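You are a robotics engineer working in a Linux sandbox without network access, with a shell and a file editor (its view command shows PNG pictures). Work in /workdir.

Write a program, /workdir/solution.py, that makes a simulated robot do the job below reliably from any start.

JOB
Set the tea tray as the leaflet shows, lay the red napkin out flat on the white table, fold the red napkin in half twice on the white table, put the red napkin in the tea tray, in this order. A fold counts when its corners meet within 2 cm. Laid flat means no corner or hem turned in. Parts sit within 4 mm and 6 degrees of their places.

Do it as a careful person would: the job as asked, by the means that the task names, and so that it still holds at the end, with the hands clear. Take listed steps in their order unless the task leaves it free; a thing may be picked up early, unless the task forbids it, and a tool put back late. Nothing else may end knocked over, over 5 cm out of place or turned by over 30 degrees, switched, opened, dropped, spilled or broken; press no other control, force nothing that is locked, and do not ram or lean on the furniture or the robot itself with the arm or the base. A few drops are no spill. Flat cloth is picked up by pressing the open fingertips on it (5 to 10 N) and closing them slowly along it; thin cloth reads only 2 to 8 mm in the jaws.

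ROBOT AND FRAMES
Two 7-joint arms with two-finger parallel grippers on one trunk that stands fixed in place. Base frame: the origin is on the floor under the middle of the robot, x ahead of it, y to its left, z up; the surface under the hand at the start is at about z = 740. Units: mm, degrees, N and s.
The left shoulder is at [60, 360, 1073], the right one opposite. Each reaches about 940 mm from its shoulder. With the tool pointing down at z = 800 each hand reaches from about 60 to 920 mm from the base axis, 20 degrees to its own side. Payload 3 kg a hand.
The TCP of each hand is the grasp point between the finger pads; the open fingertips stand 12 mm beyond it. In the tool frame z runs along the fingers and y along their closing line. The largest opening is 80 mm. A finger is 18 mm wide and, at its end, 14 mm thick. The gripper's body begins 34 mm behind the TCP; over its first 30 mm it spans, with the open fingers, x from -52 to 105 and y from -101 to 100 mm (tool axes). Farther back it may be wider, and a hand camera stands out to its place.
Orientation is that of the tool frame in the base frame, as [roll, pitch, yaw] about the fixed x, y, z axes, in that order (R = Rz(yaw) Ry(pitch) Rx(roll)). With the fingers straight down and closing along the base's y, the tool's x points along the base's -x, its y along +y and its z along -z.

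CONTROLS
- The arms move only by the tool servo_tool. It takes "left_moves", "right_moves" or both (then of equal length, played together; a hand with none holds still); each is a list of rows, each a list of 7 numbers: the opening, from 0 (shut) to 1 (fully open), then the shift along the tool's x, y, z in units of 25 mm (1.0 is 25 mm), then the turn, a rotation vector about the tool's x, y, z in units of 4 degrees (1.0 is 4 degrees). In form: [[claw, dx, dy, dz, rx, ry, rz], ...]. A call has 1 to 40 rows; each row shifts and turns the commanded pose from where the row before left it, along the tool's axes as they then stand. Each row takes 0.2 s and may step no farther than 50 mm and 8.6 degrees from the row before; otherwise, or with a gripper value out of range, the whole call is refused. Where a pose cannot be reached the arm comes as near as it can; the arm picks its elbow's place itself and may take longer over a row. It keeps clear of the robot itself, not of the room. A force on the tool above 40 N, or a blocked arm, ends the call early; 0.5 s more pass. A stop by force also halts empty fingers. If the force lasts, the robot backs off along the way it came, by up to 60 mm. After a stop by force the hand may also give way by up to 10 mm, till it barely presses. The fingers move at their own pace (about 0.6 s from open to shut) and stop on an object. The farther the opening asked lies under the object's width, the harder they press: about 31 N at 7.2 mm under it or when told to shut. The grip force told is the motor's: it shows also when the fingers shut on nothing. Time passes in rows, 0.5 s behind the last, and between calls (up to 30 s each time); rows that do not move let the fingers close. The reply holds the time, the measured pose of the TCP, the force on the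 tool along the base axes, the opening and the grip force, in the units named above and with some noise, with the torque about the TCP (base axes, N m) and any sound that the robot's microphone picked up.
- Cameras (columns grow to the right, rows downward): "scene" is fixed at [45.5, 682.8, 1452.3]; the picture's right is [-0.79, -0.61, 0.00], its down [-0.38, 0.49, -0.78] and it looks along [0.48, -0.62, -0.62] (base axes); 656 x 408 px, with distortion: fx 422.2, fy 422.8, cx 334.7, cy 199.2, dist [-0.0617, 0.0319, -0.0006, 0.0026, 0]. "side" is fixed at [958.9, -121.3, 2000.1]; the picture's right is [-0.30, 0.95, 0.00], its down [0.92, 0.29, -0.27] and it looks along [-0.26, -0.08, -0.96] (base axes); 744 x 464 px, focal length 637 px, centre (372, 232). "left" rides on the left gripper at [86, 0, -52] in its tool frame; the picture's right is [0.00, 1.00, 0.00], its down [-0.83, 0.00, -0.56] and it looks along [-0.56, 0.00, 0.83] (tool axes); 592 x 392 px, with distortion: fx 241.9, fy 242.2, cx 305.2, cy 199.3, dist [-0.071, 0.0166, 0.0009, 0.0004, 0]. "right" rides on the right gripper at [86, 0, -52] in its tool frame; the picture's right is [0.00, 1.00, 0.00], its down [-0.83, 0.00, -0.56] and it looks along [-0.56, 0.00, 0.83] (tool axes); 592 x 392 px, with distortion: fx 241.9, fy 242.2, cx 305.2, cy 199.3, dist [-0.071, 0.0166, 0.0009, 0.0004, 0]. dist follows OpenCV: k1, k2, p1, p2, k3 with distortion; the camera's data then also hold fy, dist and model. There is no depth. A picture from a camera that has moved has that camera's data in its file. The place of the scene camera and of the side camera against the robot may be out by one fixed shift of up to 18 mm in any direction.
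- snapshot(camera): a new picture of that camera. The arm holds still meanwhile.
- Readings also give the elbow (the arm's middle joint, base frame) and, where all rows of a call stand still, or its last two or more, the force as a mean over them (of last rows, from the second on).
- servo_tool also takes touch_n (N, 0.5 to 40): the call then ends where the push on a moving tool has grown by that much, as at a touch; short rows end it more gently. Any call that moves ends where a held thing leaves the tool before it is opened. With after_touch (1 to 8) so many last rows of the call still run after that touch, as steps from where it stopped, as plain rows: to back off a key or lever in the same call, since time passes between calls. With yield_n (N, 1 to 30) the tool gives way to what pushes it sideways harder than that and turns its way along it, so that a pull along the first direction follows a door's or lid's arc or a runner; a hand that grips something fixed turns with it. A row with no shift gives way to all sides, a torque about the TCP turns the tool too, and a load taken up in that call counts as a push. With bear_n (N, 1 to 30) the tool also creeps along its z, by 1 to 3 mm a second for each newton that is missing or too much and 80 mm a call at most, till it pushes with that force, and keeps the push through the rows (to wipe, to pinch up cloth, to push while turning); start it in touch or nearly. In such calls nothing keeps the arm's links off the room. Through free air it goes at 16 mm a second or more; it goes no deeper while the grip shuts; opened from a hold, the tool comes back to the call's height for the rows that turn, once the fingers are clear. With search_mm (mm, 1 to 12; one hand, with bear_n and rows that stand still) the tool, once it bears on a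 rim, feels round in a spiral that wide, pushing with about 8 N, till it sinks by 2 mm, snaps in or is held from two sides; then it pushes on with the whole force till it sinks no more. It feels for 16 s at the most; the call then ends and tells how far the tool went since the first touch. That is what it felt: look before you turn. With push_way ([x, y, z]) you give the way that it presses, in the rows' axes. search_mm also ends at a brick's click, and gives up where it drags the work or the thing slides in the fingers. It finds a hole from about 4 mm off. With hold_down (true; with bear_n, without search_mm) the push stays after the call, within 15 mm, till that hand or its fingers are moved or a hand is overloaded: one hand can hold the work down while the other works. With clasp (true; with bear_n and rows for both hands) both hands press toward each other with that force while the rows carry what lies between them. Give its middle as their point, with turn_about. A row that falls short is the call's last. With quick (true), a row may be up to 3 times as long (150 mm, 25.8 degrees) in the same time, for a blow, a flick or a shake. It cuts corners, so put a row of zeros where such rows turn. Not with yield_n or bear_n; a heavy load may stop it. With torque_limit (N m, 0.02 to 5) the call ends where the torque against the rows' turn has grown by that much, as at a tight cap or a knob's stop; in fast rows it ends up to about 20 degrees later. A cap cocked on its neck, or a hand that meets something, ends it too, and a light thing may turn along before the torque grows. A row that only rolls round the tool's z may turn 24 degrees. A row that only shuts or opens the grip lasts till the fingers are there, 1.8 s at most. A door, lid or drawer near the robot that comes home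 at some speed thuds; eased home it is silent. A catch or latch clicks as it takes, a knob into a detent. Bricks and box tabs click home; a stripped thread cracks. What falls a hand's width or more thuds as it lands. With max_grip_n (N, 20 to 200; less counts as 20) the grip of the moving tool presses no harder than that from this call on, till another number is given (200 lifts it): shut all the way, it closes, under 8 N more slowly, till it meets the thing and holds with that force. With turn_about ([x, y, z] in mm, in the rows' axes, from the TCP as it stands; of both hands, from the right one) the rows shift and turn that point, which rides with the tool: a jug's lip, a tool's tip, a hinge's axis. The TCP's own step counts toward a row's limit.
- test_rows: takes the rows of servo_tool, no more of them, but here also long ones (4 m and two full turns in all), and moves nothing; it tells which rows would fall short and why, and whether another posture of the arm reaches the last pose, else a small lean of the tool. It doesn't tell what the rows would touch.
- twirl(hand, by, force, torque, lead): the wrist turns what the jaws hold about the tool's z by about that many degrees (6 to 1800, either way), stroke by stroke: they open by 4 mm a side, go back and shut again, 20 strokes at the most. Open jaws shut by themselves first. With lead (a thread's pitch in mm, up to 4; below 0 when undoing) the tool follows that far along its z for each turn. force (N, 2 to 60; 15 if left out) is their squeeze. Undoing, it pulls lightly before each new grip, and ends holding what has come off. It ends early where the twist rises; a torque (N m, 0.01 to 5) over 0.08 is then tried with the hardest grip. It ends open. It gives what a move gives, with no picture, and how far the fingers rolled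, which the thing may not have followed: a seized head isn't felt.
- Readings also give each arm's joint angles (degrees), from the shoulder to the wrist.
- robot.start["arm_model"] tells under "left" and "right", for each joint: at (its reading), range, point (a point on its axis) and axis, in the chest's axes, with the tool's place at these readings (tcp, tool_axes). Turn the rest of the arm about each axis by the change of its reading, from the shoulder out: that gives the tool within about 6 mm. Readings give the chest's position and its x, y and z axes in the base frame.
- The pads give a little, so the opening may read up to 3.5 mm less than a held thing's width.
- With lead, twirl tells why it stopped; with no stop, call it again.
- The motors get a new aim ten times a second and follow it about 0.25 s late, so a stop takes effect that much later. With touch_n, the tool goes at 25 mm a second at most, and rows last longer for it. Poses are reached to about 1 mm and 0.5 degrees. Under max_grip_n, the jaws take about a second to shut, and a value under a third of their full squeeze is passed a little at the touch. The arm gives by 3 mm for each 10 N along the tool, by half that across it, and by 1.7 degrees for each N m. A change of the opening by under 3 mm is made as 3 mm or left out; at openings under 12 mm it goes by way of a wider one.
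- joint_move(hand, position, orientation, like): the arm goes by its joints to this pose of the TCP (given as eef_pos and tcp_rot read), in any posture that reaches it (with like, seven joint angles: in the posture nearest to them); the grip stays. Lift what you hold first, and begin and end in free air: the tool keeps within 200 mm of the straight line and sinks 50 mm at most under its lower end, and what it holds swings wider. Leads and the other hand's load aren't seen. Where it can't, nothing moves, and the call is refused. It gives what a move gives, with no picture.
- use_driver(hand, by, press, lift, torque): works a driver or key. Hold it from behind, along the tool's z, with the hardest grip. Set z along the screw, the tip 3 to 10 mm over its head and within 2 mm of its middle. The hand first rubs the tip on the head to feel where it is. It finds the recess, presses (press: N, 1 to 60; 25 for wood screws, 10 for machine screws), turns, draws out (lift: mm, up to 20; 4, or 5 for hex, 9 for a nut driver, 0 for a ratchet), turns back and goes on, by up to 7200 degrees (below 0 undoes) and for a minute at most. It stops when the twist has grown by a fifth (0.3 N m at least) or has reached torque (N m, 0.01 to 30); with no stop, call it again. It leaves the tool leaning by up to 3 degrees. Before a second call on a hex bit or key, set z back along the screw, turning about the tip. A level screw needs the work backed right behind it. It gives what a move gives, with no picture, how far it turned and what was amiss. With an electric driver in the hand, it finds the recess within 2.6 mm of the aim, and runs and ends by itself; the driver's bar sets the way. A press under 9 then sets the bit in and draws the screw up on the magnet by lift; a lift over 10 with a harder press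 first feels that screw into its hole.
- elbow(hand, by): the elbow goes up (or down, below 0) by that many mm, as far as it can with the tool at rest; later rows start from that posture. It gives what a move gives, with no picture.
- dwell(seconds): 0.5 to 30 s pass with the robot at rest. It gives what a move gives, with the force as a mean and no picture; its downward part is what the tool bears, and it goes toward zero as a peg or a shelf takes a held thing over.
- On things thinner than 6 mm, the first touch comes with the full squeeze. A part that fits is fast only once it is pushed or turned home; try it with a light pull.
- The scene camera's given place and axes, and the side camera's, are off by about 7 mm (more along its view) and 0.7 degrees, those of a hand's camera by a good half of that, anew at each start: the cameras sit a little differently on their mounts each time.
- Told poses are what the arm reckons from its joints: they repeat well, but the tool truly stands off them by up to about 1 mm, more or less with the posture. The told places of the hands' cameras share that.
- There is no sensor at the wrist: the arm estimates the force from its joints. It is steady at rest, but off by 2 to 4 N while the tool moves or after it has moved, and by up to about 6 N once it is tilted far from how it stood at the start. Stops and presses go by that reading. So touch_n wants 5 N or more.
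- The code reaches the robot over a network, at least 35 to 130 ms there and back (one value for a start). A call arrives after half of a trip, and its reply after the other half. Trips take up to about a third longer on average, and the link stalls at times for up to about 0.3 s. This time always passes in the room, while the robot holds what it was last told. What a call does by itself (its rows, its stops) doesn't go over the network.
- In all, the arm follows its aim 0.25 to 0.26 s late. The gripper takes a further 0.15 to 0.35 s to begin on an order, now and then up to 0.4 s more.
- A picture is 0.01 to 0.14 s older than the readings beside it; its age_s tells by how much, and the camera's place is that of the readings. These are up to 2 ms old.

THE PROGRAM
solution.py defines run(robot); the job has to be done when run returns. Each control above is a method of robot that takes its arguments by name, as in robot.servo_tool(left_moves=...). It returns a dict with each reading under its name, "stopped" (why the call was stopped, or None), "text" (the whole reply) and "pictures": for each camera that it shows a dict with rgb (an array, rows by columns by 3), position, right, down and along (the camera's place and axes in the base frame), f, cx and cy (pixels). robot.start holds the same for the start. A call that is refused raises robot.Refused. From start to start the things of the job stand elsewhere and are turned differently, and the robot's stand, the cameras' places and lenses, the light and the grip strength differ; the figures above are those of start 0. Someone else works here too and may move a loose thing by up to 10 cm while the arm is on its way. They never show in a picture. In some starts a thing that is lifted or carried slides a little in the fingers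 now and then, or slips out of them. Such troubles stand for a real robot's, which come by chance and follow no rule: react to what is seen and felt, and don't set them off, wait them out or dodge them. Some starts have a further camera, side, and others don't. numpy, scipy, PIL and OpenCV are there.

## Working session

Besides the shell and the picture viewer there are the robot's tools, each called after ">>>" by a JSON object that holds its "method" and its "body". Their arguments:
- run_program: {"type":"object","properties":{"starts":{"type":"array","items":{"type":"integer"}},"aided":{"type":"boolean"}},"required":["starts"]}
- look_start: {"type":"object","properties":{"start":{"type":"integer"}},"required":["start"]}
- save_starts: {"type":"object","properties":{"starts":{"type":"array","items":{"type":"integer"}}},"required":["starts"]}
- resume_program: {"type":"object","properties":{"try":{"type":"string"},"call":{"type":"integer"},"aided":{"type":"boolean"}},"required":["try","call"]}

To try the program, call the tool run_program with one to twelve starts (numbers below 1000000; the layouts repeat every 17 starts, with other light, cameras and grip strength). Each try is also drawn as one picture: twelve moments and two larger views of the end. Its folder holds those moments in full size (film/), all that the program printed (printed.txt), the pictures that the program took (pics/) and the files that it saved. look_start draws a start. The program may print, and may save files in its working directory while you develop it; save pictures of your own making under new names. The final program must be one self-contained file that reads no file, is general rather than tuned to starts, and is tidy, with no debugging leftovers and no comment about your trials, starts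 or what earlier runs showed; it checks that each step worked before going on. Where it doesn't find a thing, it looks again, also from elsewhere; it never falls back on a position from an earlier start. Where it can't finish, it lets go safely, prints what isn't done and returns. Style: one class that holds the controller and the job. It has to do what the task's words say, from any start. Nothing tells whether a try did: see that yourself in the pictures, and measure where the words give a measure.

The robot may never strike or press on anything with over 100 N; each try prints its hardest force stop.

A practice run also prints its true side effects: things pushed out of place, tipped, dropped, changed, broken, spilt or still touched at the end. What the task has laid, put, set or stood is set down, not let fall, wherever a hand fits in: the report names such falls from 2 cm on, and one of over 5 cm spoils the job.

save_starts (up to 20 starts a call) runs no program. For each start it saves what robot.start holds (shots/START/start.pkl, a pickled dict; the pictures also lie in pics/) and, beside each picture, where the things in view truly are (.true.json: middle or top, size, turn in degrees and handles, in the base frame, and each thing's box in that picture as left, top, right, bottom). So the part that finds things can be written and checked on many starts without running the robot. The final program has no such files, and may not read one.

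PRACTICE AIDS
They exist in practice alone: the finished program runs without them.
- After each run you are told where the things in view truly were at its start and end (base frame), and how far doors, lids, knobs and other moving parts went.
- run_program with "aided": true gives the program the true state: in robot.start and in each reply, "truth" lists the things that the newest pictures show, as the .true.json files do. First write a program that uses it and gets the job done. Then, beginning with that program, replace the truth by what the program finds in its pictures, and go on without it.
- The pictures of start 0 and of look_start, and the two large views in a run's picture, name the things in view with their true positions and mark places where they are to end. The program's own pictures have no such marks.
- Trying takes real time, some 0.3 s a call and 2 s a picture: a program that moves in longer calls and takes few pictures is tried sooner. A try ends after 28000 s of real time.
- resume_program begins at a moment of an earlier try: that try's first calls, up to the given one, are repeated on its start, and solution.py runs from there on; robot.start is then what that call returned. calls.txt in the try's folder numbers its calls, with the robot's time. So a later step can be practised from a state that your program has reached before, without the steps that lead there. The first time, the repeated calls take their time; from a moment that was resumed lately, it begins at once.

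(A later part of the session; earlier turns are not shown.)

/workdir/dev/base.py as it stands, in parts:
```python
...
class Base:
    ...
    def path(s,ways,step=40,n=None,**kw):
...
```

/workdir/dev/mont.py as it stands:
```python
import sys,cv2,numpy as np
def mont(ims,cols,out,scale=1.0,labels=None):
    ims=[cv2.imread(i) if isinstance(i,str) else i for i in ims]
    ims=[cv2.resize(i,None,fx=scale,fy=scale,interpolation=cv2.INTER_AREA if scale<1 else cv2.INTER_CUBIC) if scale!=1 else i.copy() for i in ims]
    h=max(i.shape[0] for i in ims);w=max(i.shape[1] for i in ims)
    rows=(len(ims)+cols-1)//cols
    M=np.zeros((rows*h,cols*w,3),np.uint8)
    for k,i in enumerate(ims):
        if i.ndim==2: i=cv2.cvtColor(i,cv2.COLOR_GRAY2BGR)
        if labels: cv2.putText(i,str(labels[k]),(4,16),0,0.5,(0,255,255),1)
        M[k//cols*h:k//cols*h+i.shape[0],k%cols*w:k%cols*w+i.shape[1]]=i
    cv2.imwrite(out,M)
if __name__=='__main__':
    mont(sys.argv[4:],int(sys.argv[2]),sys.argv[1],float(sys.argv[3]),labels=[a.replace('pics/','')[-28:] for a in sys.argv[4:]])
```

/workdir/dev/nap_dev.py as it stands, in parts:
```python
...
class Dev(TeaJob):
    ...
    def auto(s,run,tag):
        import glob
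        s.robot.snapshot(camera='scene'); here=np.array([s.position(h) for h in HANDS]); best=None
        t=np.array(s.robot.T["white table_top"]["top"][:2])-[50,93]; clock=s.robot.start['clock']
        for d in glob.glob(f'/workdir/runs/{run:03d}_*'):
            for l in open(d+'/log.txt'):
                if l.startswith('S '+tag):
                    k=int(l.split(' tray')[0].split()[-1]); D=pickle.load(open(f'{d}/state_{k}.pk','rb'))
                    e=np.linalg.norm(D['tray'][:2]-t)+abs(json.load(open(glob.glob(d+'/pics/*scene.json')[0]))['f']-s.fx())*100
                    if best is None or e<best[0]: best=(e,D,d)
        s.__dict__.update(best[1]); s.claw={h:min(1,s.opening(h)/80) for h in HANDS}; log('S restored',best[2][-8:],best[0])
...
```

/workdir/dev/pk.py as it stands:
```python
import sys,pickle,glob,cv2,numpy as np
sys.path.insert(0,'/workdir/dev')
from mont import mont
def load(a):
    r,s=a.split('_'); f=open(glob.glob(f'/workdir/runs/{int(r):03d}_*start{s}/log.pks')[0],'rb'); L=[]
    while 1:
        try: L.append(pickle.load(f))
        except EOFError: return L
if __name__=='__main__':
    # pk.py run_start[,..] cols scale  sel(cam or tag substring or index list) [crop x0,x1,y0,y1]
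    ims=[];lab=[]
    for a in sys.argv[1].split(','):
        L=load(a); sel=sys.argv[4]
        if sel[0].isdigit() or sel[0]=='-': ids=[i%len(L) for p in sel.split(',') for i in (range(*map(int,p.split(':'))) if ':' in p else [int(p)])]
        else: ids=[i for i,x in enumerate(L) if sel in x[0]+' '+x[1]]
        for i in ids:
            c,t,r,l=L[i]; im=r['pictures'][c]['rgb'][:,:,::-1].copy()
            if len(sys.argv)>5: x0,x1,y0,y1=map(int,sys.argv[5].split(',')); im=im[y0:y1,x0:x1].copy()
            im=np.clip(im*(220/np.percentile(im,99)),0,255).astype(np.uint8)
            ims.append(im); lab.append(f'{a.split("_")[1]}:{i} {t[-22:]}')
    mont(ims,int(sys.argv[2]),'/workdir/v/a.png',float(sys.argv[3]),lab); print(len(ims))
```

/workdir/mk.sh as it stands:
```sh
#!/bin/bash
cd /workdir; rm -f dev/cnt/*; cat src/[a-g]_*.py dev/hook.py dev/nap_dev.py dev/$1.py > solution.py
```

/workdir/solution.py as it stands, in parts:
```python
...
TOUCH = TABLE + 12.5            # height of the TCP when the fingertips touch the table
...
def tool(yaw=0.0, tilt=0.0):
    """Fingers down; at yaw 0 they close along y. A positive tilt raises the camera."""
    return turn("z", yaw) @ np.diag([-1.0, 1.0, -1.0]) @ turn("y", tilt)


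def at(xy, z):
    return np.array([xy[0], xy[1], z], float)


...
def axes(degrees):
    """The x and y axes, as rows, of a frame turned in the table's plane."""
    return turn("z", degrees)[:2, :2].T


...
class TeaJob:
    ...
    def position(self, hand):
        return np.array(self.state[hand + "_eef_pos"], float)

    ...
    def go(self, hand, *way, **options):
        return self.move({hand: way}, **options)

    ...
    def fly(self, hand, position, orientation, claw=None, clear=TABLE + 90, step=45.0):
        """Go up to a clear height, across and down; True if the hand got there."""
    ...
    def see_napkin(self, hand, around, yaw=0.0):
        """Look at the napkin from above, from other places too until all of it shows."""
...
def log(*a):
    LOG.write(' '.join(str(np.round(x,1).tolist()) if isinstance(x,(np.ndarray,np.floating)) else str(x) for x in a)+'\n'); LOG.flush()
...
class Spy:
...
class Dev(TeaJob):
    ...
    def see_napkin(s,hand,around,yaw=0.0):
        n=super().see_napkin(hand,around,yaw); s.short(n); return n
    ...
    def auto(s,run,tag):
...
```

View /workdir/runs/069_start44/film.png

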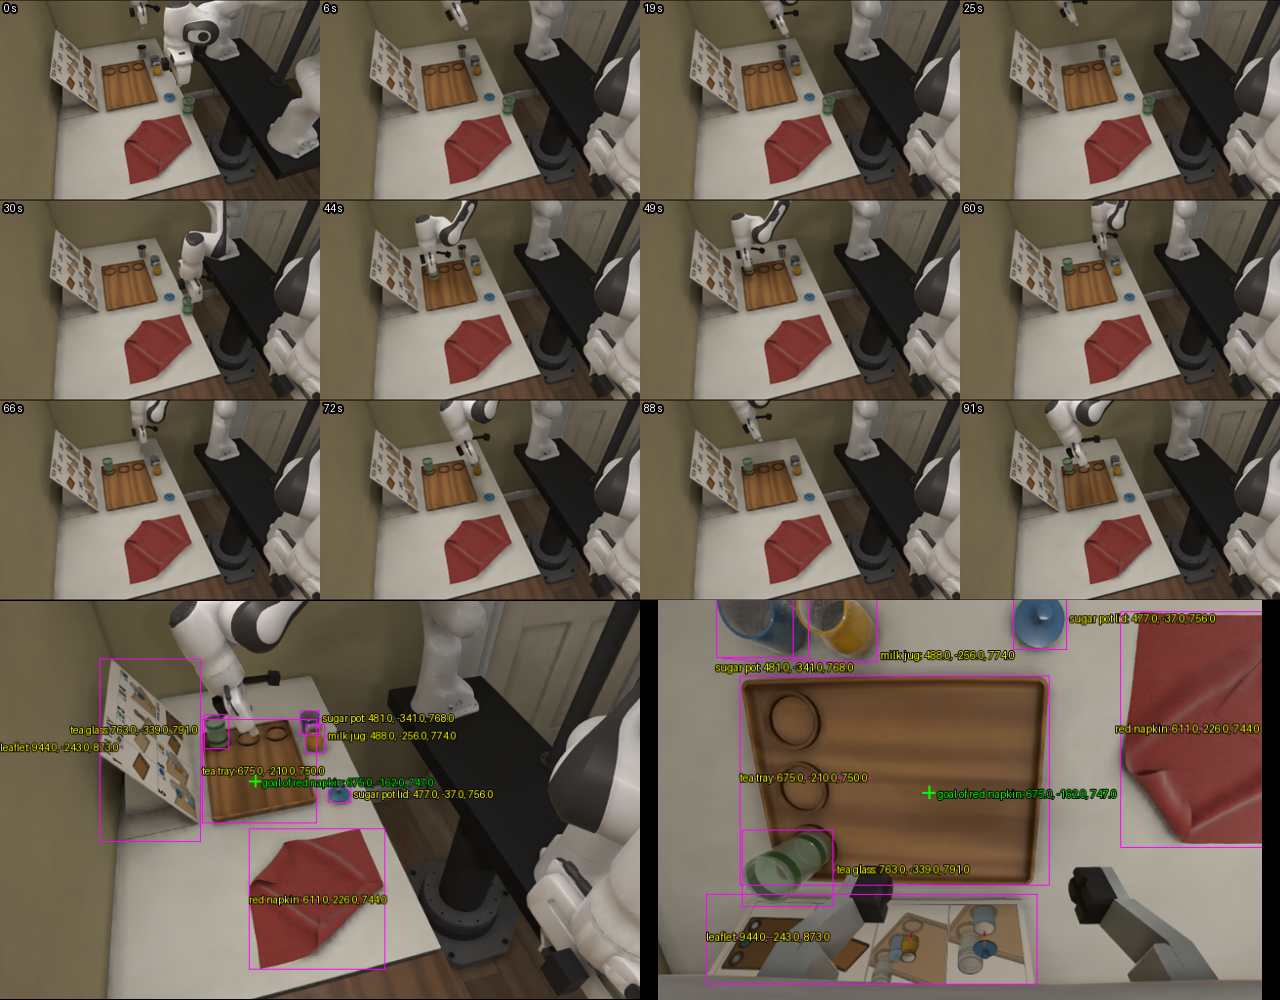

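```bash
cd /workdir && grep -H -B1 "CARRY FAILED" runs/*/log.txt | grep -v "^--" | cut -c6-190 | sed 's/\/log.txt//' ; ls -d runs/*/ | wc -l; grep -l "P sits milk jug" runs/*/log.txt | wc -l; grep -n -A22 "scoop/scoop right" runs/069_start38/log.txt | cut -c1-200 | head -36
```

```text
050_start45-  #22 [37] carry/carry right n=4 [479.5, 73.0, 846.0] [-179.9, 0.4, -179.9] F [1.3, 1.5, -1.7] open 40.8 STOP stopped in row 4 (right hand): the held thing left the 
050_start45:P CARRY FAILED tea glass
062_start45-  #23 [41] carry/carry right n=25 [604.7, -17.9, 846.4] [-180.0, -0.1, -179.7] F [1.1, 1.2, -0.4] open 2.2 STOP stopped in row 10 (right hand): the held thing left t
062_start45:P CARRY FAILED tea glass
069_start36-  #63 [116] carry/carry right n=16 [528.7, -247.5, 804.6] [179.9, 0.0, -179.6] F [1.3, 0.4, -1.6] open 0.0 STOP stopped in row 6 (right hand): the held thing left th
069_start36:P CARRY FAILED sugar pot lid
069_start44-  #34 [62] carry/carry right n=4 [539.3, -454.2, 849.8] [-179.9, 0.0, -179.8] F [0.1, -0.1, -1.1] open 48.4 
069_start44:P CARRY FAILED tea infuser
164
40
277:  #224 [451] scoop/scoop right n=16 [298.6, -19.2, 805.7] [-168.2, 0.1, -89.9] F [1.4, 0.2, -0.8] open 79.9 
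278:  #226 [456] scoop/scoop right n=23 [330.4, -19.2, 784.9] [-148.0, -0.2, -90.1] F [0.1, -0.5, 2.1] open 79.9 
279:  #227 [460] scoop/scoop right n=14 [302.1, -18.7, 773.1] [-148.0, 0.3, -90.1] F [1.2, -1.1, 3.2] open 2.9 
280-  #228 snap right 51 rel/has_cloth/scoop/scoop/carry_to_tray
281-T scooped right open 2.9 lean 32 (-3,0,23) (15,0,15) (19,-2,12) (-1,0,17)
282-H right 2.9  
283-  #229 [469] carry_to_tray/put_away right n=40 [602.9, -267.2, 1000.2] [-179.7, 0.2, -123.7] F [0.9, -0.3, 0.2] open 2.6 
284-  #230 [471] carry_to_tray/put_away right n=9 [668.8, -346.2, 1000.3] [-179.9, -0.1, -134.6] F [-0.6, -0.3, 1.5] open 2.6 
285-  #231 [478] carry_to_tray/put_away right n=30 [517.4, -198.5, 773.3] [-167.8, 0.0, -135.2] F [1.8, -0.2, 3.1] open 2.6 
286-  #232 [480] let_down/carry_to_tray right n=8 [515.8, -196.3, 773.7] [-160.3, -0.1, -135.0] F [1.1, -0.6, 1.7] open 2.6 
287-  #233 [482] let_down/carry_to_tray right n=5 [515.8, -196.3, 773.6] [-160.3, -0.1, -135.0] F [1.1, -0.7, 1.0] open 15.6 
288-  #234 [484] let_down/carry_to_tray right n=10 [497.9, -178.7, 777.8] [-167.7, 0.1, -135.0] F [2.9, -1.6, 0.3] open 55.7 
289-  #235 [486] let_down/carry_to_tray right n=3 [499.2, -180.6, 844.2] [179.9, 0.0, -134.6] F [-0.8, -0.4, 0.8] open 55.7 
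290-  #236 [488] see_napkin/see_napkin right n=8 [528.1, -263.2, 1074.0] [179.8, -9.7, 179.9] F [0.9, -0.7, -1.0] open 79.7 
291-  #237 snap right 52 see_napkin/see_napkin/put_away
292-N c[-3. 55.] yaw 0.0 size [172. 174.] gap 20 area 0.27 | [ 490 -194](6,25,8) (0,0,10) (-1,-7,11) (10,21,8) top 773.0 max 33
293-  #238 [491] pat/put_away right n=9 [504.8, -175.1, 803.7] [179.9, -0.4, -179.9] F [2.0, -2.1, 0.4] open 0.0 
294-  #239 [493] pat/put_away right n=5 [504.6, -175.8, 763.5] [179.9, -0.4, -179.9] F [1.1, -0.9, 0.3] open 0.0 
295-  #240 [494] pat/put_away right n=5 [504.9, -176.2, 803.4] [179.9, -0.4, -179.9] F [2.1, 0.3, 1.4] open 0.0 
296-  #241 [497] see_napkin/see_napkin right n=9 [527.9, -260.8, 1075.4] [-179.8, -9.8, 179.8] F [0.6, -1.5, 1.2] open 79.7 
297-  #242 snap right 53 see_napkin/see_napkin/put_away
298-N c[-4. 55.] yaw 0.0 size [172. 172.] gap 18 area 0.27 | [ 490 -194](6,25,8) (0,0,10) (-1,-7,11) (10,21,8) top 773.0 max 33
299-  #243 [498] park/put_away right n=2 [527.9, -260.8, 1075.4] [-179.8, -9.8, 179.8] F [0.8, -1.4, 0.9] open 79.7 
300-  #244 [501] joint_move swing/park right [400.3, -450.0, 1070.2] [-179.8, 0.0, -179.9] J [-18.2, -35.4, 3.2, 152.5, 1.9, 62.8, -16.5] 
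301-S end 244 tray [574.2, -310.1, 0.0] [575.0, -310.0, 750.0] edges [-273.8, 636.4, -450.0] mount [-0.3, 0.6, -17.1, -0.4, 0.1, -0.1] [2.9, -4.3, 0.5, 0.0, 0.4, 0.4]
```

```bash
cd /workdir && cat dev/top.py | head -40; python3 dev/top.py 130 3 069_start38:fold2:-2 069_start38:fold2:-1 069_start38:end:-1 069_start42:fold2:-2 069_start42:fold2:-1 069_start42:end:-1
```

```text
# top.py R spec... ; spec = run_start:index or run_start:tag:offset
import sys,numpy as np,cv2
sys.path.insert(0,'/workdir/dev')
from pk import load
from mont import mont
ims=[];lab=[]
for spec in sys.argv[3:]:
    a=spec.split(':'); L=load(a[0])
    i=int(a[1]) if len(a)==2 else [i for i,x in enumerate(L) if a[1] in x[1]][-1]+int(a[2])
    c,t,r,l=L[i]; p=r['pictures'][c]; T=[t for t in r['truth'] if t['name']=='red napkin'][0]
    R=int(sys.argv[1]); g=R/150
    X,Y=np.meshgrid(T['centre'][0]+np.arange(R,-R,-g),T['centre'][1]+np.arange(R,-R,-g),indexing='ij')
    A=np.array([p[k] for k in('right','down','along')])
    def proj(P):
        q=(P-p['position'])@A.T; x,y=q[...,0]/q[...,2],q[...,1]/q[...,2]; r2=x*x+y*y; k=1+p['dist'][0]*r2+p['dist'][1]*r2*r2
        return np.stack([x*k*p['f']+p['cx'],y*k*p['fy']+p['cy']],-1).astype(np.float32)
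    im=cv2.remap(p['rgb'][:,:,::-1],proj(np.stack([X,Y,X*0+745],-1)),None,cv2.INTER_CUBIC).astype(float)
    im=np.clip(im*(330/np.percentile(im,99)),0,255).astype(np.uint8).copy()
    for k,q in enumerate(T['own_corners']): cv2.circle(im,(int((T['centre'][1]+R-q[1])/g),int((T['centre'][0]+R-q[0])/g)),2,[(255,0,0),(0,200,0),(0,255,255),(0,0,0)][k],-1)
    ims.append(im); lab.append(spec)
mont(ims,int(sys.argv[2]),'/workdir/v/a.png',1,lab)Traceback (most recent call last):
  File "/workdir/dev/top.py", line 8, in <module>
    a=spec.split(':'); L=load(a[0])
                         ~~~~^^^^^^
  File "/workdir/dev/pk.py", line 5, in load
    r,s=a.split('_'); f=open(glob.glob(f'/workdir/runs/{int(r):03d}_*start{s}/log.pks')[0],'rb'); L=[]
                             ~~~~~~~~~~~~~~~~~~~~~~~~~~~~~~~~~~~~~~~~~~~~~~~~~~~~~~~~~~^^^
IndexError: list index out of range
```

```bash
cd /workdir && python3 dev/top.py 130 4 69_38:second_fold:-1 69_38:fold_twice:-1 69_38:fold_twice:0 69_38:put_away:0 69_42:second_fold:-1 69_42:fold_twice:-1 69_42:fold_twice:0 69_42:put_away:0; for s in 38 40 42 34; do grep -B2 -A22 "scoop/scoop\|scoop/second" runs/069_start$s/log.txt | grep -E "^C|^F2|^T" | cut -c1-200|head -4; done; grep -A16 "scoop/second" runs/069_start38/log.txt | cut -c1-170 | head -24
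```

```text
C [[600, 53, 743], [292, 58, 742], [285, 51, 733], [594, 49, 741]]
T scooped right open 2.2 lean 20 (-67,-3,18) (-65,8,17)
C [[588, 52, 743], [479, 40, 792], [455, 46, 800], [582, 49, 741]]
F2 drawn 14.8 depth 30.4 n 40 goal [548.0, -20.2] ends [280.3, -21.2] [593.8, -24.6]
C [[647, 156, 742], [339, 156, 741], [334, 149, 732], [640, 151, 741]]
T scooped right open 2.4 lean 20 (-71,19,19) (-54,33,0)
C [[628, 154, 742], [472, 149, 819], [459, 120, 789], [621, 148, 741]]
F2 drawn 19.5 depth 33.5 n 39 goal [592.3, 80.6] ends [330.8, 78.1] [642.8, 76.6]
C [[646, 158, 742], [339, 153, 742], [335, 151, 731], [641, 151, 741]]
T scooped right open 2.2 lean 20 (-74,20,13) (-62,32,-10)
C [[630, 159, 742], [460, 144, 804], [465, 142, 793], [626, 152, 741]]
F2 drawn 13.5 depth 28.5 n 40 goal [599.6, 81.3] ends [330.5, 73.5] [644.2, 78.1]
C [[751, 198, 741], [442, 199, 742], [436, 194, 731], [743, 192, 741]]
T scooped left open 2.6 lean 20 (66,-6,28) (50,-24,19)
C [[729, 199, 741], [583, 193, 830], [562, 169, 812], [721, 194, 741]]
F2 drawn 18.0 depth 32.4 n 39 goal [694.0, 129.2] ends [431.0, 125.2] [743.0, 125.2]
  #192 [385] scoop/second_fold right n=16 [299.9, -21.0, 796.2] [-159.9, 0.0, -90.4] F [0.8, -1.2, 1.3] open 76.8 
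  #193 [387] scoop/second_fold right n=5 [309.5, -21.8, 751.5] [-160.0, -0.1, -89.9] F [-0.9, -0.8, 0.9] open 76.8 
  #194 [389] scoop/second_fold right n=9 [333.5, -20.3, 774.9] [-160.0, 0.0, -89.9] F [0.4, 0.2, 1.2] open 76.8 
  #195 [393] scoop/second_fold right n=14 [303.4, -22.1, 771.7] [-159.9, 0.0, -90.0] F [1.8, 0.2, 1.7] open 2.2 
  #196 snap right 45 rel/has_cloth/scoop/second_fold/second_fold
T scooped right open 2.2 lean 20 (-67,-3,18) (-65,8,17)
H right 2.2  
  #197 [394] second_fold/second_fold right n=5 [291.2, -21.3, 770.2] [-159.9, 0.0, -90.0] F [2.6, -1.2, 1.7] open 2.2 
  #198 [398] second_fold/second_fold right n=14 [442.8, -22.8, 815.8] [-155.4, 0.1, -90.2] F [-0.3, -0.6, 0.9] open 2.2 
  #199 snap right 46 second_fold/second_fold/fold_twice
  #200 [400] second_fold/second_fold right n=9 [545.2, -19.4, 776.5] [-165.9, -0.1, -89.9] F [0.2, -2.2, 2.0] open 2.2 
  #201 [403] let_down/second_fold right n=8 [551.8, -19.8, 767.3] [160.0, 0.1, -90.1] F [0.6, -1.4, -0.6] open 2.2 
  #202 [405] let_down/second_fold right n=5 [551.7, -19.8, 767.3] [160.0, 0.1, -90.1] F [0.6, -1.4, -0.6] open 16.1 
  #203 [407] let_down/second_fold right n=10 [578.4, -20.8, 771.3] [167.9, -0.1, -90.1] F [0.8, 0.0, 0.1] open 55.9 
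  #204 [408] let_down/second_fold right n=3 [576.0, -20.9, 835.6] [-179.7, 0.0, -89.9] F [1.2, -1.1, 0.0] open 55.9 
C [[588, 52, 743], [479, 40, 792], [455, 46, 800], [582, 49, 741]]
F2 drawn 14.8 depth 30.4 n 40 goal [548.0, -20.2] ends [280.3, -21.2] [593.8, -24.6]
  #205 [412] see_napkin/see_napkin right n=14 [483.4, -22.2, 1075.6] [-179.9, -10.2, -179.8] F [0.4, 1.0, 1.7] open 79.9 
  #206 snap right 47 see_napkin/see_napkin/fold_twice
N c[-72. 289.] yaw -1.5 size [167. 161.] gap 7 area 0.26 | [566  52](22,1,3) (0,0,3) (-9,-1,4) (16,-3,1) top 760.0 max 31
  #207 [415] pat/fold_twice right n=10 [579.5, 43.1, 797.7] [179.9, 0.1, -180.0] F [0.6, -0.9, 0.4] open 0.0 
```

View /workdir/v/a.png

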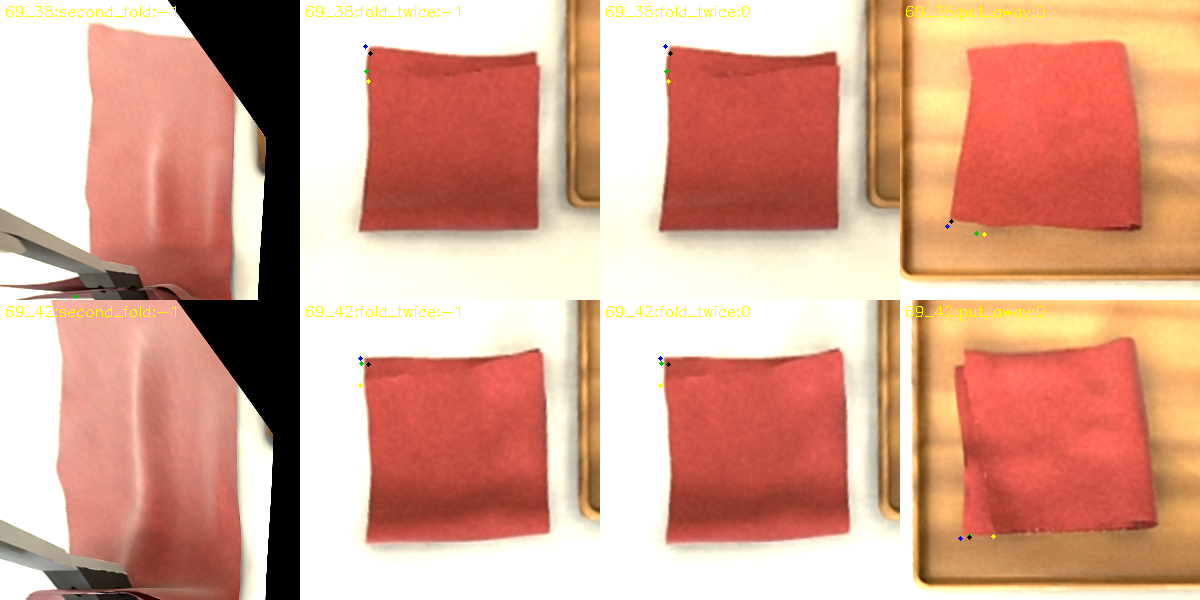

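```bash
cd /workdir && cat dev/pk.py dev/mont.py; cat > dev/jaw.py <<'E'
# jaw.py RUN starts : crops round the fingertips in the scooped and mid-way pictures
import sys,numpy as np,cv2
sys.path.insert(0,'/workdir/dev')
from pk import load
from mont import mont
ims=[];lab=[]
for s in sys.argv[2].split(','):
    L=load(sys.argv[1]+'_'+s)
    for i,x in enumerate(L):
        if 'second_fold' in x[1]:
            p=x[2]['pictures'][x[0]]; im=p['rgb'][230:392,215:395,::-1].astype(float); im=np.clip(im*(255/np.percentile(im,97)),0,255).astype(np.uint8)
            ims.append(cv2.resize(im,None,fx=1.7,fy=1.7,interpolation=cv2.INTER_CUBIC)); lab.append(f'{s}:{i}')
mont(ims,int(sys.argv[3]),'/workdir/v/a.png',1,lab)
E
python3 dev/jaw.py 69 38,40,42,34,37,41 4
```

```text
import sys,pickle,glob,cv2,numpy as np
sys.path.insert(0,'/workdir/dev')
from mont import mont
def load(a):
    r,s=a.split('_'); f=open(glob.glob(f'/workdir/runs/{int(r):03d}_*start{s}/log.pks')[0],'rb'); L=[]
    while 1:
        try: L.append(pickle.load(f))
        except EOFError: return L
if __name__=='__main__':
    # pk.py run_start[,..] cols scale  sel(cam or tag substring or index list) [crop x0,x1,y0,y1]
    ims=[];lab=[]
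    for a in sys.argv[1].split(','):
        L=load(a); sel=sys.argv[4]
        if sel[0].isdigit() or sel[0]=='-': ids=[i%len(L) for p in sel.split(',') for i in (range(*map(int,p.split(':'))) if ':' in p else [int(p)])]
        else: ids=[i for i,x in enumerate(L) if sel in x[0]+' '+x[1]]
        for i in ids:
            c,t,r,l=L[i]; im=r['pictures'][c]['rgb'][:,:,::-1].copy()
            if len(sys.argv)>5: x0,x1,y0,y1=map(int,sys.argv[5].split(',')); im=im[y0:y1,x0:x1].copy()
            im=np.clip(im*(220/np.percentile(im,99)),0,255).astype(np.uint8)
            ims.append(im); lab.append(f'{a.split("_")[1]}:{i} {t[-22:]}')
    mont(ims,int(sys.argv[2]),'/workdir/v/a.png',float(sys.argv[3]),lab); print(len(ims))
import sys,cv2,numpy as np
def mont(ims,cols,out,scale=1.0,labels=None):
    ims=[cv2.imread(i) if isinstance(i,str) else i for i in ims]
    ims=[cv2.resize(i,None,fx=scale,fy=scale,interpolation=cv2.INTER_AREA if scale<1 else cv2.INTER_CUBIC) if scale!=1 else i.copy() for i in ims]
    h=max(i.shape[0] for i in ims);w=max(i.shape[1] for i in ims)
    rows=(len(ims)+cols-1)//cols
    M=np.zeros((rows*h,cols*w,3),np.uint8)
    for k,i in enumerate(ims):
        if i.ndim==2: i=cv2.cvtColor(i,cv2.COLOR_GRAY2BGR)
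        if labels: cv2.putText(i,str(labels[k]),(4,16),0,0.5,(0,255,255),1)
        M[k//cols*h:k//cols*h+i.shape[0],k%cols*w:k%cols*w+i.shape[1]]=i
    cv2.imwrite(out,M)
if __name__=='__main__':
    mont(sys.argv[4:],int(sys.argv[2]),sys.argv[1],float(sys.argv[3]),labels=[a.replace('pics/','')[-28:] for a in sys.argv[4:]])
```

View /workdir/v/a.png

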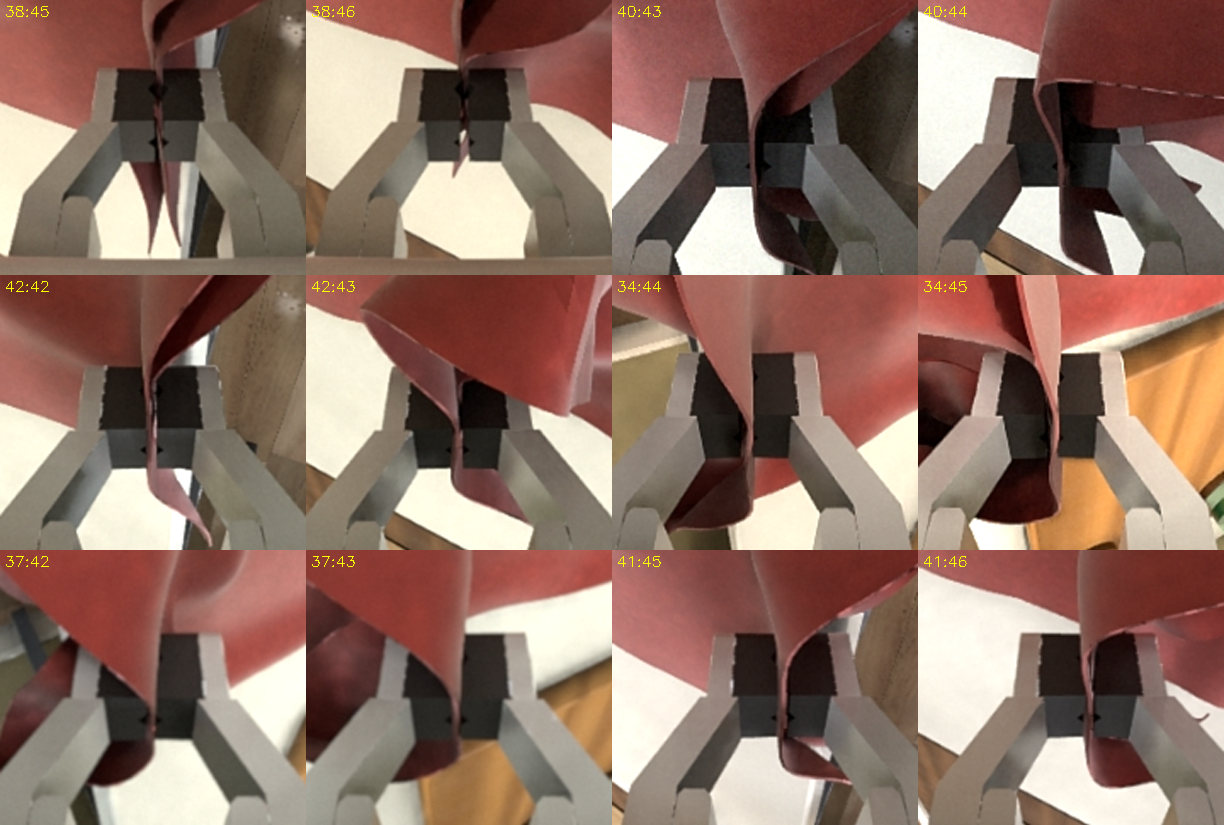

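```bash
cd /workdir && ls dev/ | tr '\n' ' '; echo; ls runs | sed 's/_.*//' | uniq -c | awk '{printf "%s:%s ",$2,$1}'; echo; grep -h "def " dev/e[0-9]*.py dev/n*.py | sed 's/^ *def //; s/(.*//' | sort | uniq -c | sort -rn | awk '{printf "%s:%s ",$2,$1}'; ls dev/*.md dev/*.txt 2>/dev/null
```

```text
after.py all.py base.py c.py calib.py cam.py cnt col.py e1.py e10.py e11.py e12.py e13.py e14.py e15.py e16.py e17.py e18.py e19.py e2.py e20.py e21.py e22.py e23.py e24.py e25.py e26.py e27.py e28.py e29.py e3.py e30.py e31.py e32.py e33.py e34.py e35.py e36.py e37.py e38.py e4.py e5.py e6.py e7.py e8.py e9.py ed.py f2.py flip.py g.sh hook.py jaw.py mont.py nap_dev.py off.py pk.py prof.py ring.py st.py stretch.py t1.py t2.py t3.py t4.py t5.py t6.py top.py tr.py vw.py 
002:1 003:1 004:3 005:9 006:8 007:9 008:6 009:1 010:6 011:1 012:1 013:1 014:1 015:1 016:1 017:1 018:1 019:1 020:1 021:1 022:12 023:1 024:1 025:1 026:1 027:1 028:1 029:1 030:1 031:1 032:1 033:1 034:2 035:2 036:1 037:1 038:1 039:1 040:1 041:1 042:1 043:1 044:1 045:1 046:1 047:1 048:1 049:1 050:12 051:1 052:1 053:1 054:1 055:1 056:1 057:1 058:1 059:6 060:1 061:8 062:12 063:4 064:1 065:1 066:1 067:1 068:1 069:12 
run:38 scoop:7 rel:7 pose:7 both:7 cor:5 midfold:4 trial:3 fold:3 flip:3 tip:2 stretch:2 spot:2 look:2 goto:2 corners:2 carry:2 arch:2 watch:1 unroll:1 twohand:1 tips:1 tip_over_edge:1 tf:1 tent:1 take:1 strokes:1 still:1 square:1 spread:1 slide:1 side:1 short:1 settle:1 set_aside:1 see_napkin:1 see:1 second_fold:1 search_part:1 restore:1 now:1 note:1 lower:1 let_down:1 keep:1 hover:1 has_cloth:1 hang:1 geometry:1 fx:1 fold1:1 flatten:1 first_fold:1 diagonal:1 counter:1 carryB:1 carry2:1 auto:1 aided:1 __init__:1 C:1 
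```

```bash
cd /workdir && grep -l "def midfold\|def twohand\|def strokes\|def unroll\|def flatten\|def flip\|def stretch\|def side" dev/*.py | tr '\n' ' '; echo; for n in twohand strokes unroll flatten; do f=$(grep -l "def $n" dev/*.py|head -1); echo "== $f"; grep -A16 "def $n" $f | cut -c1-220; done; f=$(grep -l "def midfold" dev/*.py|tail -1); echo "== $f"; grep -A40 "def midfold" $f | cut -c1-200
```

```text
dev/e10.py dev/e11.py dev/e12.py dev/e13.py dev/e16.py dev/e17.py dev/e18.py dev/e28.py dev/e29.py dev/e32.py dev/e33.py dev/e4.py dev/e6.py dev/stretch.py 
== dev/e4.py
def twohand(b):
    T=b.truth(b.r.start); tray=np.array(T['tea tray']['centre'])
    n=b.nap(b.r.start); C,mid,a,p=frame(n)
    clear_glass(b)
    e=unit(a-p); i=unit(a+p)   # along the near edge, inward
    g1=C[3]+e*15+i*28; g2=C[3]+e*160+i*28
    yw=ang(i)
    b.pinch('right',g1,yw+90); b.pinch('left',g2,yw-90,tilt=-10)
    y=tray[1]+270; D=145
    def both(x,z,r=0): return {'right':[x,y,z],'left':[x,y+D,z]}
    Qs={'right':tool(90),'left':tool(-90,-10)}
    W=[both(mid[0]-30,1090)]
    b.path({h:[(w[h],Qs[h],None) for w in W] for h in Qs},step=25)
    b.nap(b.snap('side'),'hang'); b.snap('scene'); b.snap('left')
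    x0=tray[0]-230
    W=[both(x0+300,1060),both(x0+290,1020),both(x0+50,790),both(x0,765)]
    b.path({h:[(w[h],Qs[h],None) for w in W] for h in Qs},step=25)
== dev/e4.py
def strokes(b,h,w,length):
    n=b.nap(b.r.start); C,mid,a,p=frame(n)
    for ci,goal in((2,mid-p*212),(0,mid+p*212)):
        for k in range(5):
            C,mid,a,p=frame(n); goal=mid+(p if ci==0 else -p)*212
            d=goal-C[ci]; L=np.linalg.norm(d)
            if L<45: break
            out=d/L; f=(goal+C[ci])/2; Q=tool(wrap(ang(out))); g=f-out*45; z=752.5+h
            b.path({'left':[(P3(b.pos('left'),max(800,b.pos('left')[2])),None,w),(P3(g,800),Q,None),(P3(g,z+8),Q,None)]})
            b.path({'left':[(P3(g,z),Q,None),(P3(g+out*length,z),Q,None),(P3(g+out*(length+10),800),Q,None)]},step=12)
            n=truthnow(b,f'stroke {ci} {k}') or n
        n=view(b,mid,'flap')
def spread(b):
    n=b.nap(b.r.start)
    for ci in(2,0):
        for k in range(5):
            C,mid,a,p=frame(n); goal=mid+(p if ci==0 else -p)*212
== dev/e29.py
    def unroll(s,n,h=4.0):
        home=s.work_spot()
        s.slide('left',n['centre'],home+[75,0],-n['yaw']); n=s.see_napkin('left',home)
        x=n['centre'][0]-n['size'][0]/2; ys={'left':n['centre'][1]+85,'right':n['centre'][1]-85}; P={'left':tool(-90),'right':tool(90)}
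        s.fly('left',at([x+50,ys['left']],TOUCH+35),P['left'],0.0); s.fly('right',at([x+50,ys['right']],TOUCH+35),P['right'],0.0)
        for dx in (50,0,-50,-100,-150,-190):
            s.move({k:[(at([x+dx,ys[k]],TOUCH+h),None,None)] for k in HANDS},step=12,rest=0); s.now(str(dx))
        s.move({k:[(at([x-200,ys[k]],TOUCH+60),None,None)] for k in HANDS},step=12,rest=0); s.park('right')
        return s.see_napkin('left',home)
def run(robot):
    s=X(Spy(robot)); s.auto(50,'fold1' ); k=counter()
    n=s.see_napkin('left',s.work_spot()); s.unroll(n)
== dev/e6.py
    def flatten(s):
        b=s.b; h=s.h; goal=s.tray+[-75,400]
        C,mid,a,p=frame(s.n); s.slide(mid,goal,45-ang(a)); s.look('slid',goal)
        for k in range(12):
            C,mid,a,p=frame(s.n); opts=[]
            for ci,sg in((2,-1),(0,1)):
                g=mid+sg*p*215; d=g-C[ci]; L=np.linalg.norm(d)
                if L>45: opts.append(((goal-mid)@d/L+(15 if ci==2 else 0),ci,g,d/L))
            if not opts: break
            _,ci,g,out=max(opts,key=lambda o:o[0])
            f=(g+C[ci])/2; tl=-12 if ci==0 else 0; Q=tool(wrap(ang(out)),tl); g=f-out*45; z=756.5+(1.5 if tl else 0)
            b.path({h:[(P3(g,820),Q,.4),(P3(g,z+10),Q,None)]})
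            b.path({h:[(P3(g,z),Q,None),(P3(g+out*65,z),Q,None),(P3(g+out*75,800),Q,None)]},step=12)
            s.look(f'stroke {ci}',goal)
        s.square(s.tray+[-90,400])
    def square(s,goal):
        C=s.C(); a=(C[0]-C[3])+(C[1]-C[2]); 
== dev/e13.py
    def midfold(s,g,Q,u,w,N,hang):
        s.both([{h:at(g[h],900) for h in g}],Q,w/80); s.both([{h:at(g[h],785) for h in g}],Q); s.both([{h:at(g[h],760) for h in g}],Q,rest=0)
        s.move({h:[(None,None,None),(None,None,0)] for h in g},least=[7,6],rest=3,bear_n=N); o=[s.opening(h) for h in g]
        P=lambda d,z:{h:at(g[h]+u*d,753+z) for h in g}
        s.both([P(0,5),P(0,5),P(0,35)],Q,least=[1,2,4],rest=0); o+=[s.opening(h) for h in g]
        s.both([P(0,60),P(35,hang+25)],Q,step=20); s.robot.tag=' up'; [s.look(h) for h in g]; o+=[s.opening(h) for h in g]; log('OPEN',o)
        if s.stage==2: s.cor('up')
        s.both([P(20,hang),P(-25,hang*.72),P(-hang*.8,25),P(-hang,8)],Q,step=15); s.robot.tag=' end'; [s.look(h) for h in g]; s.robot.tag=''
        s.move({h:[(None,None,.4),(None,None,None),(P(-hang,75)[h],None,None)] for h in g},least=[1,2,4],rest=0)
    def carry(s,n,w):
        u=-axes(n['yaw'])[1]; end=n['centre']+u*n['size'][1]/2; g=end+u*(5-w/2); Q=tool(n['yaw'])
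        s.park('left'); s.fly('right',at(g,790),Q,w/80,clear=900); s.go('right',(at(g,764),None,None),rest=0)
        s.go('right',(None,None,None),(None,None,0),least=[7,6],rest=3,bear_n=8); o=[s.opening('right')]; s.robot.tag=' cpinch'; s.look('right')
        t=s.tray[:2]+[0,48+15-77+w/2]; rim=s.tray[1]+185
        s.go('right',(at(g,759),None,None),(None,None,None),(at(g+u*15,790),None,None),(at([t[0],t[1]+40],790),tool(),None),(at(t,768),None,None),step=12); o+=[s.opening('right')]
        s.robot.tag=' cend'; s.look('right'); s.robot.tag=''; log('CARRY',w,o)
        s.go('right',(None,None,.45),(None,None,None),(at(t,850),None,None),least=[1,2,4],rest=0)
        s.see_napkin(s.tray[:2]+[0,60],'right'); s.cor('tray'); s.park('right')
def run(robot):
    s=X(Spy(robot)); s.side='side' in robot.start['pictures']; s.setup(); k=counter(); s.park('right')
    n=s.lay_flat(s.see_napkin(s.work_spot()))
    w1,wc=[40,80][k%2],[50,70][k//2%2]; log('VAR',s.L,w1,wc,'call',s.robot.n)
    C=np.array(s.robot.T['red napkin']['own_corners'])[:,:2]; s.order=[int(np.argmax(C@d)) for d in((-1,-1),(-1,1),(1,1),(1,-1))]; C=C[s.order]; s.stage=1
    u=unit(C[2]-C[1]+C[3]-C[0]); v=np.array([-u[1],u[0]]); yaw=heading(u)
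    s.midfold({'left':(C[1]+C[2])/2-v*20,'right':(C[0]+C[3])/2+v*20},{'left':tool(yaw-90),'right':tool(yaw+90)},u,w1,7,155-w1/2+5)
    s.park('right'); n=s.see_napkin(s.work_spot()); s.cor('fold1')
    s.slide(n['centre'],s.work_spot()+[-10,-50],-90-n['yaw'],yaw=0,claw=.8); n=s.see_napkin(s.work_spot()); C=s.cor('turned'); s.stage=2; log('CALL',s.robot.n)
    a,b=(C[0]+C[3])/2,(C[1]+C[2])/2; u=unit(b-a); v=np.array([-u[1],u[0]]); yaw=heading(u); m=(a+b)/2+u*8
    s.midfold({'left':m+v*(150-25),'right':m+v*20},{'left':tool(yaw-90,-15),'right':tool(yaw+90,-15)},u,80,10,125); s.park('right')
    n=s.see_napkin(s.work_spot()); s.cor('fold2'); log('CALL',s.robot.n)
    s.slide(n['centre'],s.tray[:2]+[-40,185+110],90-n['yaw'],yaw=-45,claw=.8); n=s.see_napkin(s.work_spot()-[0,80]); s.cor('turned2')
    s.carry(n,wc)
```

```bash
cd /workdir && grep -n "see_napkin/fold_twice" runs/069_start42/log.txt runs/069_start38/log.txt | cut -c1-120; cat > dev/e39.py <<'E'
class X(Dev):
    def stroke(s,hand,n,x0,x1,h,y=15,claw=0.8,tag=''):
        al,ac=axes(n['yaw']); fold=n['centre']-al*n['size'][0]/2+ac*y; P=tool(n['yaw'])
        s.fly(hand,at(fold+al*x0,TOUCH+35),P,claw)
        s.go(hand,(at(fold+al*x0,TOUCH+h),None,None),step=10,rest=1)
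        s.go(hand,(at(fold+al*x1,TOUCH+h),None,None),step=10,rest=1)
        s.go(hand,(at(fold+al*x1,TOUCH+40),None,None),step=15,rest=0)
        log('S stroke',x0,x1,h,y,claw); return s.see_napkin(hand,n['centre'])
def run(robot):
    s=X(Spy(robot)); s.auto(69,'fold1'); h='right'
    n=s.see_napkin(h,s.position(h)[:2]+[25,0])
    for a in((25,110,7),(25,110,5),(20,110,3.5),(-15,10,7),(25,110,5),(-15,10,5),(25,110,5),(45,-5,6),(45,-5,4.5)):
        n=s.stroke(h,n,*a)
E
./mk.sh e39; python3 -c "import ast;ast.parse(open('solution.py').read())"; tail -3 solution.py
```

```text
runs/069_start42/log.txt:196:  #162 snap right 40 see_napkin/see_napkin/fold_twice
runs/069_start42/log.txt:224:  #183 snap right 44 see_napkin/see_napkin/fold_twice
runs/069_start42/log.txt:230:  #188 snap right 45 see_napkin/see_napkin/fold_twice
runs/069_start38/log.txt:226:  #185 snap right 43 see_napkin/see_napkin/fold_twice
runs/069_start38/log.txt:254:  #206 snap right 47 see_napkin/see_napkin/fold_twice
runs/069_start38/log.txt:260:  #211 snap right 48 see_napkin/see_napkin/fold_twice
    n=s.see_napkin(h,s.position(h)[:2]+[25,0])
    for a in((25,110,7),(25,110,5),(20,110,3.5),(-15,10,7),(25,110,5),(-15,10,5),(25,110,5),(45,-5,6),(45,-5,4.5)):
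        n=s.stroke(h,n,*a)
```

>>> {"method": "resume_program", "body": {"try": "069_start42", "call": 183, "aided": true}}

```text
start 42: the program ran to its end; ended at 465 s after 60 calls; force stops 0; side effects: none; picture: runs/070_start42/film.png
truly, at the start (base frame, mm): tea glass middle [434.0, -35.0, 784.0], turned 114.0 degrees; tea infuser middle [467.0, -451.0, 776.0], turned 146.0 degrees; sugar pot middle [435.0, -319.0, 768.0], turned 94.0 degrees; sugar pot lid middle [401.0, -123.0, 756.0], turned 78.0 degrees; milk jug middle [443.0, -208.0, 774.0], turned -90.0 degrees; red napkin middle [637.0, 171.0, 744.0], its own corners [[671.0, 133.0, 741.0], [777.0, 326.0, 741.0], [600.0, 146.0, 741.0], [492.0, 25.0, 741.0]], 70% lying open; white table top [675.0, -117.0, 740.0], turned 90.0 degrees; tea tray top [625.0, -162.0, 747.0], turned -90.0 degrees; tea tray middle [625.0, -210.0, 750.0], turned -90.0 degrees; leaflet middle [892.0, -188.0, 873.0], turned -89.0 degrees
truly, at the end (base frame, mm): tea glass middle [709.0, -354.0, 791.0], turned 115.0 degrees; tea infuser middle [710.0, -353.0, 811.0], turned 147.0 degrees; sugar pot middle [620.0, -357.0, 775.0], turned 66.0 degrees; sugar pot lid middle [620.0, -357.0, 811.0], turned 124.0 degrees; milk jug middle [535.0, -358.0, 781.0], turned -89.0 degrees; red napkin middle [623.0, 41.0, 743.0], its own corners [[720.0, 95.0, 742.0], [717.0, 95.0, 743.0], [709.0, 88.0, 748.0], [711.0, 90.0, 741.0]], 26% lying open; white table top [675.0, -117.0, 740.0], turned 90.0 degrees; tea tray top [619.0, -179.0, 747.0], turned -89.0 degrees; pizza box right lid wing middle [440.0, 659.0, 741.0], turned to 0.0 degrees (shut 90.0, open 0.0); pizza box right back ear middle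 [431.0, 790.0, 741.0], turned to 0.0 degrees (shut 90.0, open 0.0); pizza box lid middle [558.0, 663.0, 741.0], turned to 0.0 degrees (shut 90.0, open 0.0); pizza box lid flap middle [558.0, 540.0, 741.0], turned to 0.0 degrees (shut 90.0, open 0.0); pizza box back wall middle [558.0, 790.0, 741.0], turned to -0.0 degrees (shut 90.0, open 0.0); tea tray middle [619.0, -227.0, 750.0], turned -89.0 degrees; leaflet middle [892.0, -188.0, 873.0], turned -89.0 degrees; pizza box left lid wing middle [675.0, 659.0, 741.0], turned to 0.0 degrees (shut 90.0, open 0.0)
truly, parts that move: pizza box right lid wing turns from 90 (shut) to 0 (open) degrees: 0 at the start, 0 to 0 on the way, 0 at the end; pizza box right back ear turns from 90 (shut) to 0 (open) degrees: 0 at the start, 0 to 0 on the way, 0 at the end; pizza box lid turns from 90 (shut) to 0 (open) degrees: 0 at the start, 0 to 0 on the way, 0 at the end; pizza box lid flap turns from 90 (shut) to 0 (open) degrees: 0 at the start, 0 to 0 on the way, 0 at the end; pizza box back wall turns from 90 (shut) to 0 (open) degrees: -0 at the start, -0 to -0 on the way, -0 at the end; pizza box right side turns from 90 (shut) to 0 (open) degrees: 0 at the start, 0 to 0 on the way, 0 at the end; pizza box left lid wing turns from 90 (shut) to 0 (open) degrees: 0 at the start, 0 to 0 on the way, 0 at the end; pizza box left back ear turns from 90 (shut) to 0 (open) degrees: 0 at the start, 0 to 0 on the way, 0 at the end
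```

>>> {"method": "resume_program", "body": {"try": "069_start38", "call": 206, "aided": true}}

```text
start 38: the program ran to its end; ended at 502 s after 57 calls; force stops 0; side effects: none; picture: runs/071_start38/film.png
truly, at the start (base frame, mm): tea glass middle [372.0, -89.0, 784.0], turned 69.0 degrees; tea infuser middle [379.0, -534.0, 776.0], turned -179.0 degrees; sugar pot middle [490.0, -608.0, 768.0], turned -135.0 degrees; sugar pot lid middle [388.0, -200.0, 756.0], turned 163.0 degrees; milk jug middle [329.0, -315.0, 774.0], turned 27.0 degrees; red napkin middle [588.0, 85.0, 744.0], its own corners [[623.0, 48.0, 741.0], [724.0, 243.0, 741.0], [551.0, 58.0, 741.0], [447.0, -65.0, 741.0]], 70% lying open; white table top [625.0, -217.0, 740.0], turned 90.0 degrees; tea tray top [575.0, -262.0, 747.0], turned -90.0 degrees; tea tray middle [575.0, -310.0, 750.0], turned -90.0 degrees; leaflet middle [846.0, -321.0, 873.0], turned -89.0 degrees
truly, at the end (base frame, mm): tea glass middle [662.0, -438.0, 791.0], turned 69.0 degrees; tea infuser middle [662.0, -438.0, 811.0], turned -179.0 degrees; sugar pot middle [574.0, -439.0, 775.0], turned -135.0 degrees; sugar pot lid middle [574.0, -439.0, 811.0], turned -121.0 degrees; milk jug middle [490.0, -439.0, 781.0], turned 27.0 degrees; red napkin middle [543.0, -27.0, 742.0], its own corners [[661.0, -1.0, 743.0], [630.0, 13.0, 743.0], [620.0, 11.0, 744.0], [654.0, -2.0, 741.0]], 29% lying open; white table top [625.0, -217.0, 740.0], turned 90.0 degrees; tea tray top [575.0, -262.0, 747.0], turned -90.0 degrees; pizza box right lid wing middle [390.0, 559.0, 741.0], turned to 0.0 degrees (shut 90.0, open 0.0); pizza box back wall middle [508.0, 690.0, 741.0], turned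 to -0.0 degrees (shut 90.0, open 0.0); pizza box lid middle [508.0, 563.0, 741.0], turned to 0.0 degrees (shut 90.0, open 0.0); pizza box lid flap middle [508.0, 440.0, 741.0], turned to 0.0 degrees (shut 90.0, open 0.0); pizza box left lid wing middle [625.0, 559.0, 741.0], turned to 0.0 degrees (shut 90.0, open 0.0); tea tray middle [575.0, -310.0, 750.0], turned -90.0 degrees
truly, parts that move: pizza box right lid wing turns from 90 (shut) to 0 (open) degrees: 0 at the start, 0 to 0 on the way, 0 at the end; pizza box back wall turns from 90 (shut) to 0 (open) degrees: -0 at the start, -0 to -0 on the way, -0 at the end; pizza box lid turns from 90 (shut) to 0 (open) degrees: 0 at the start, 0 to 0 on the way, 0 at the end; pizza box lid flap turns from 90 (shut) to 0 (open) degrees: 0 at the start, 0 to 0 on the way, 0 at the end; pizza box left lid wing turns from 90 (shut) to 0 (open) degrees: 0 at the start, 0 to 0 on the way, 0 at the end
```

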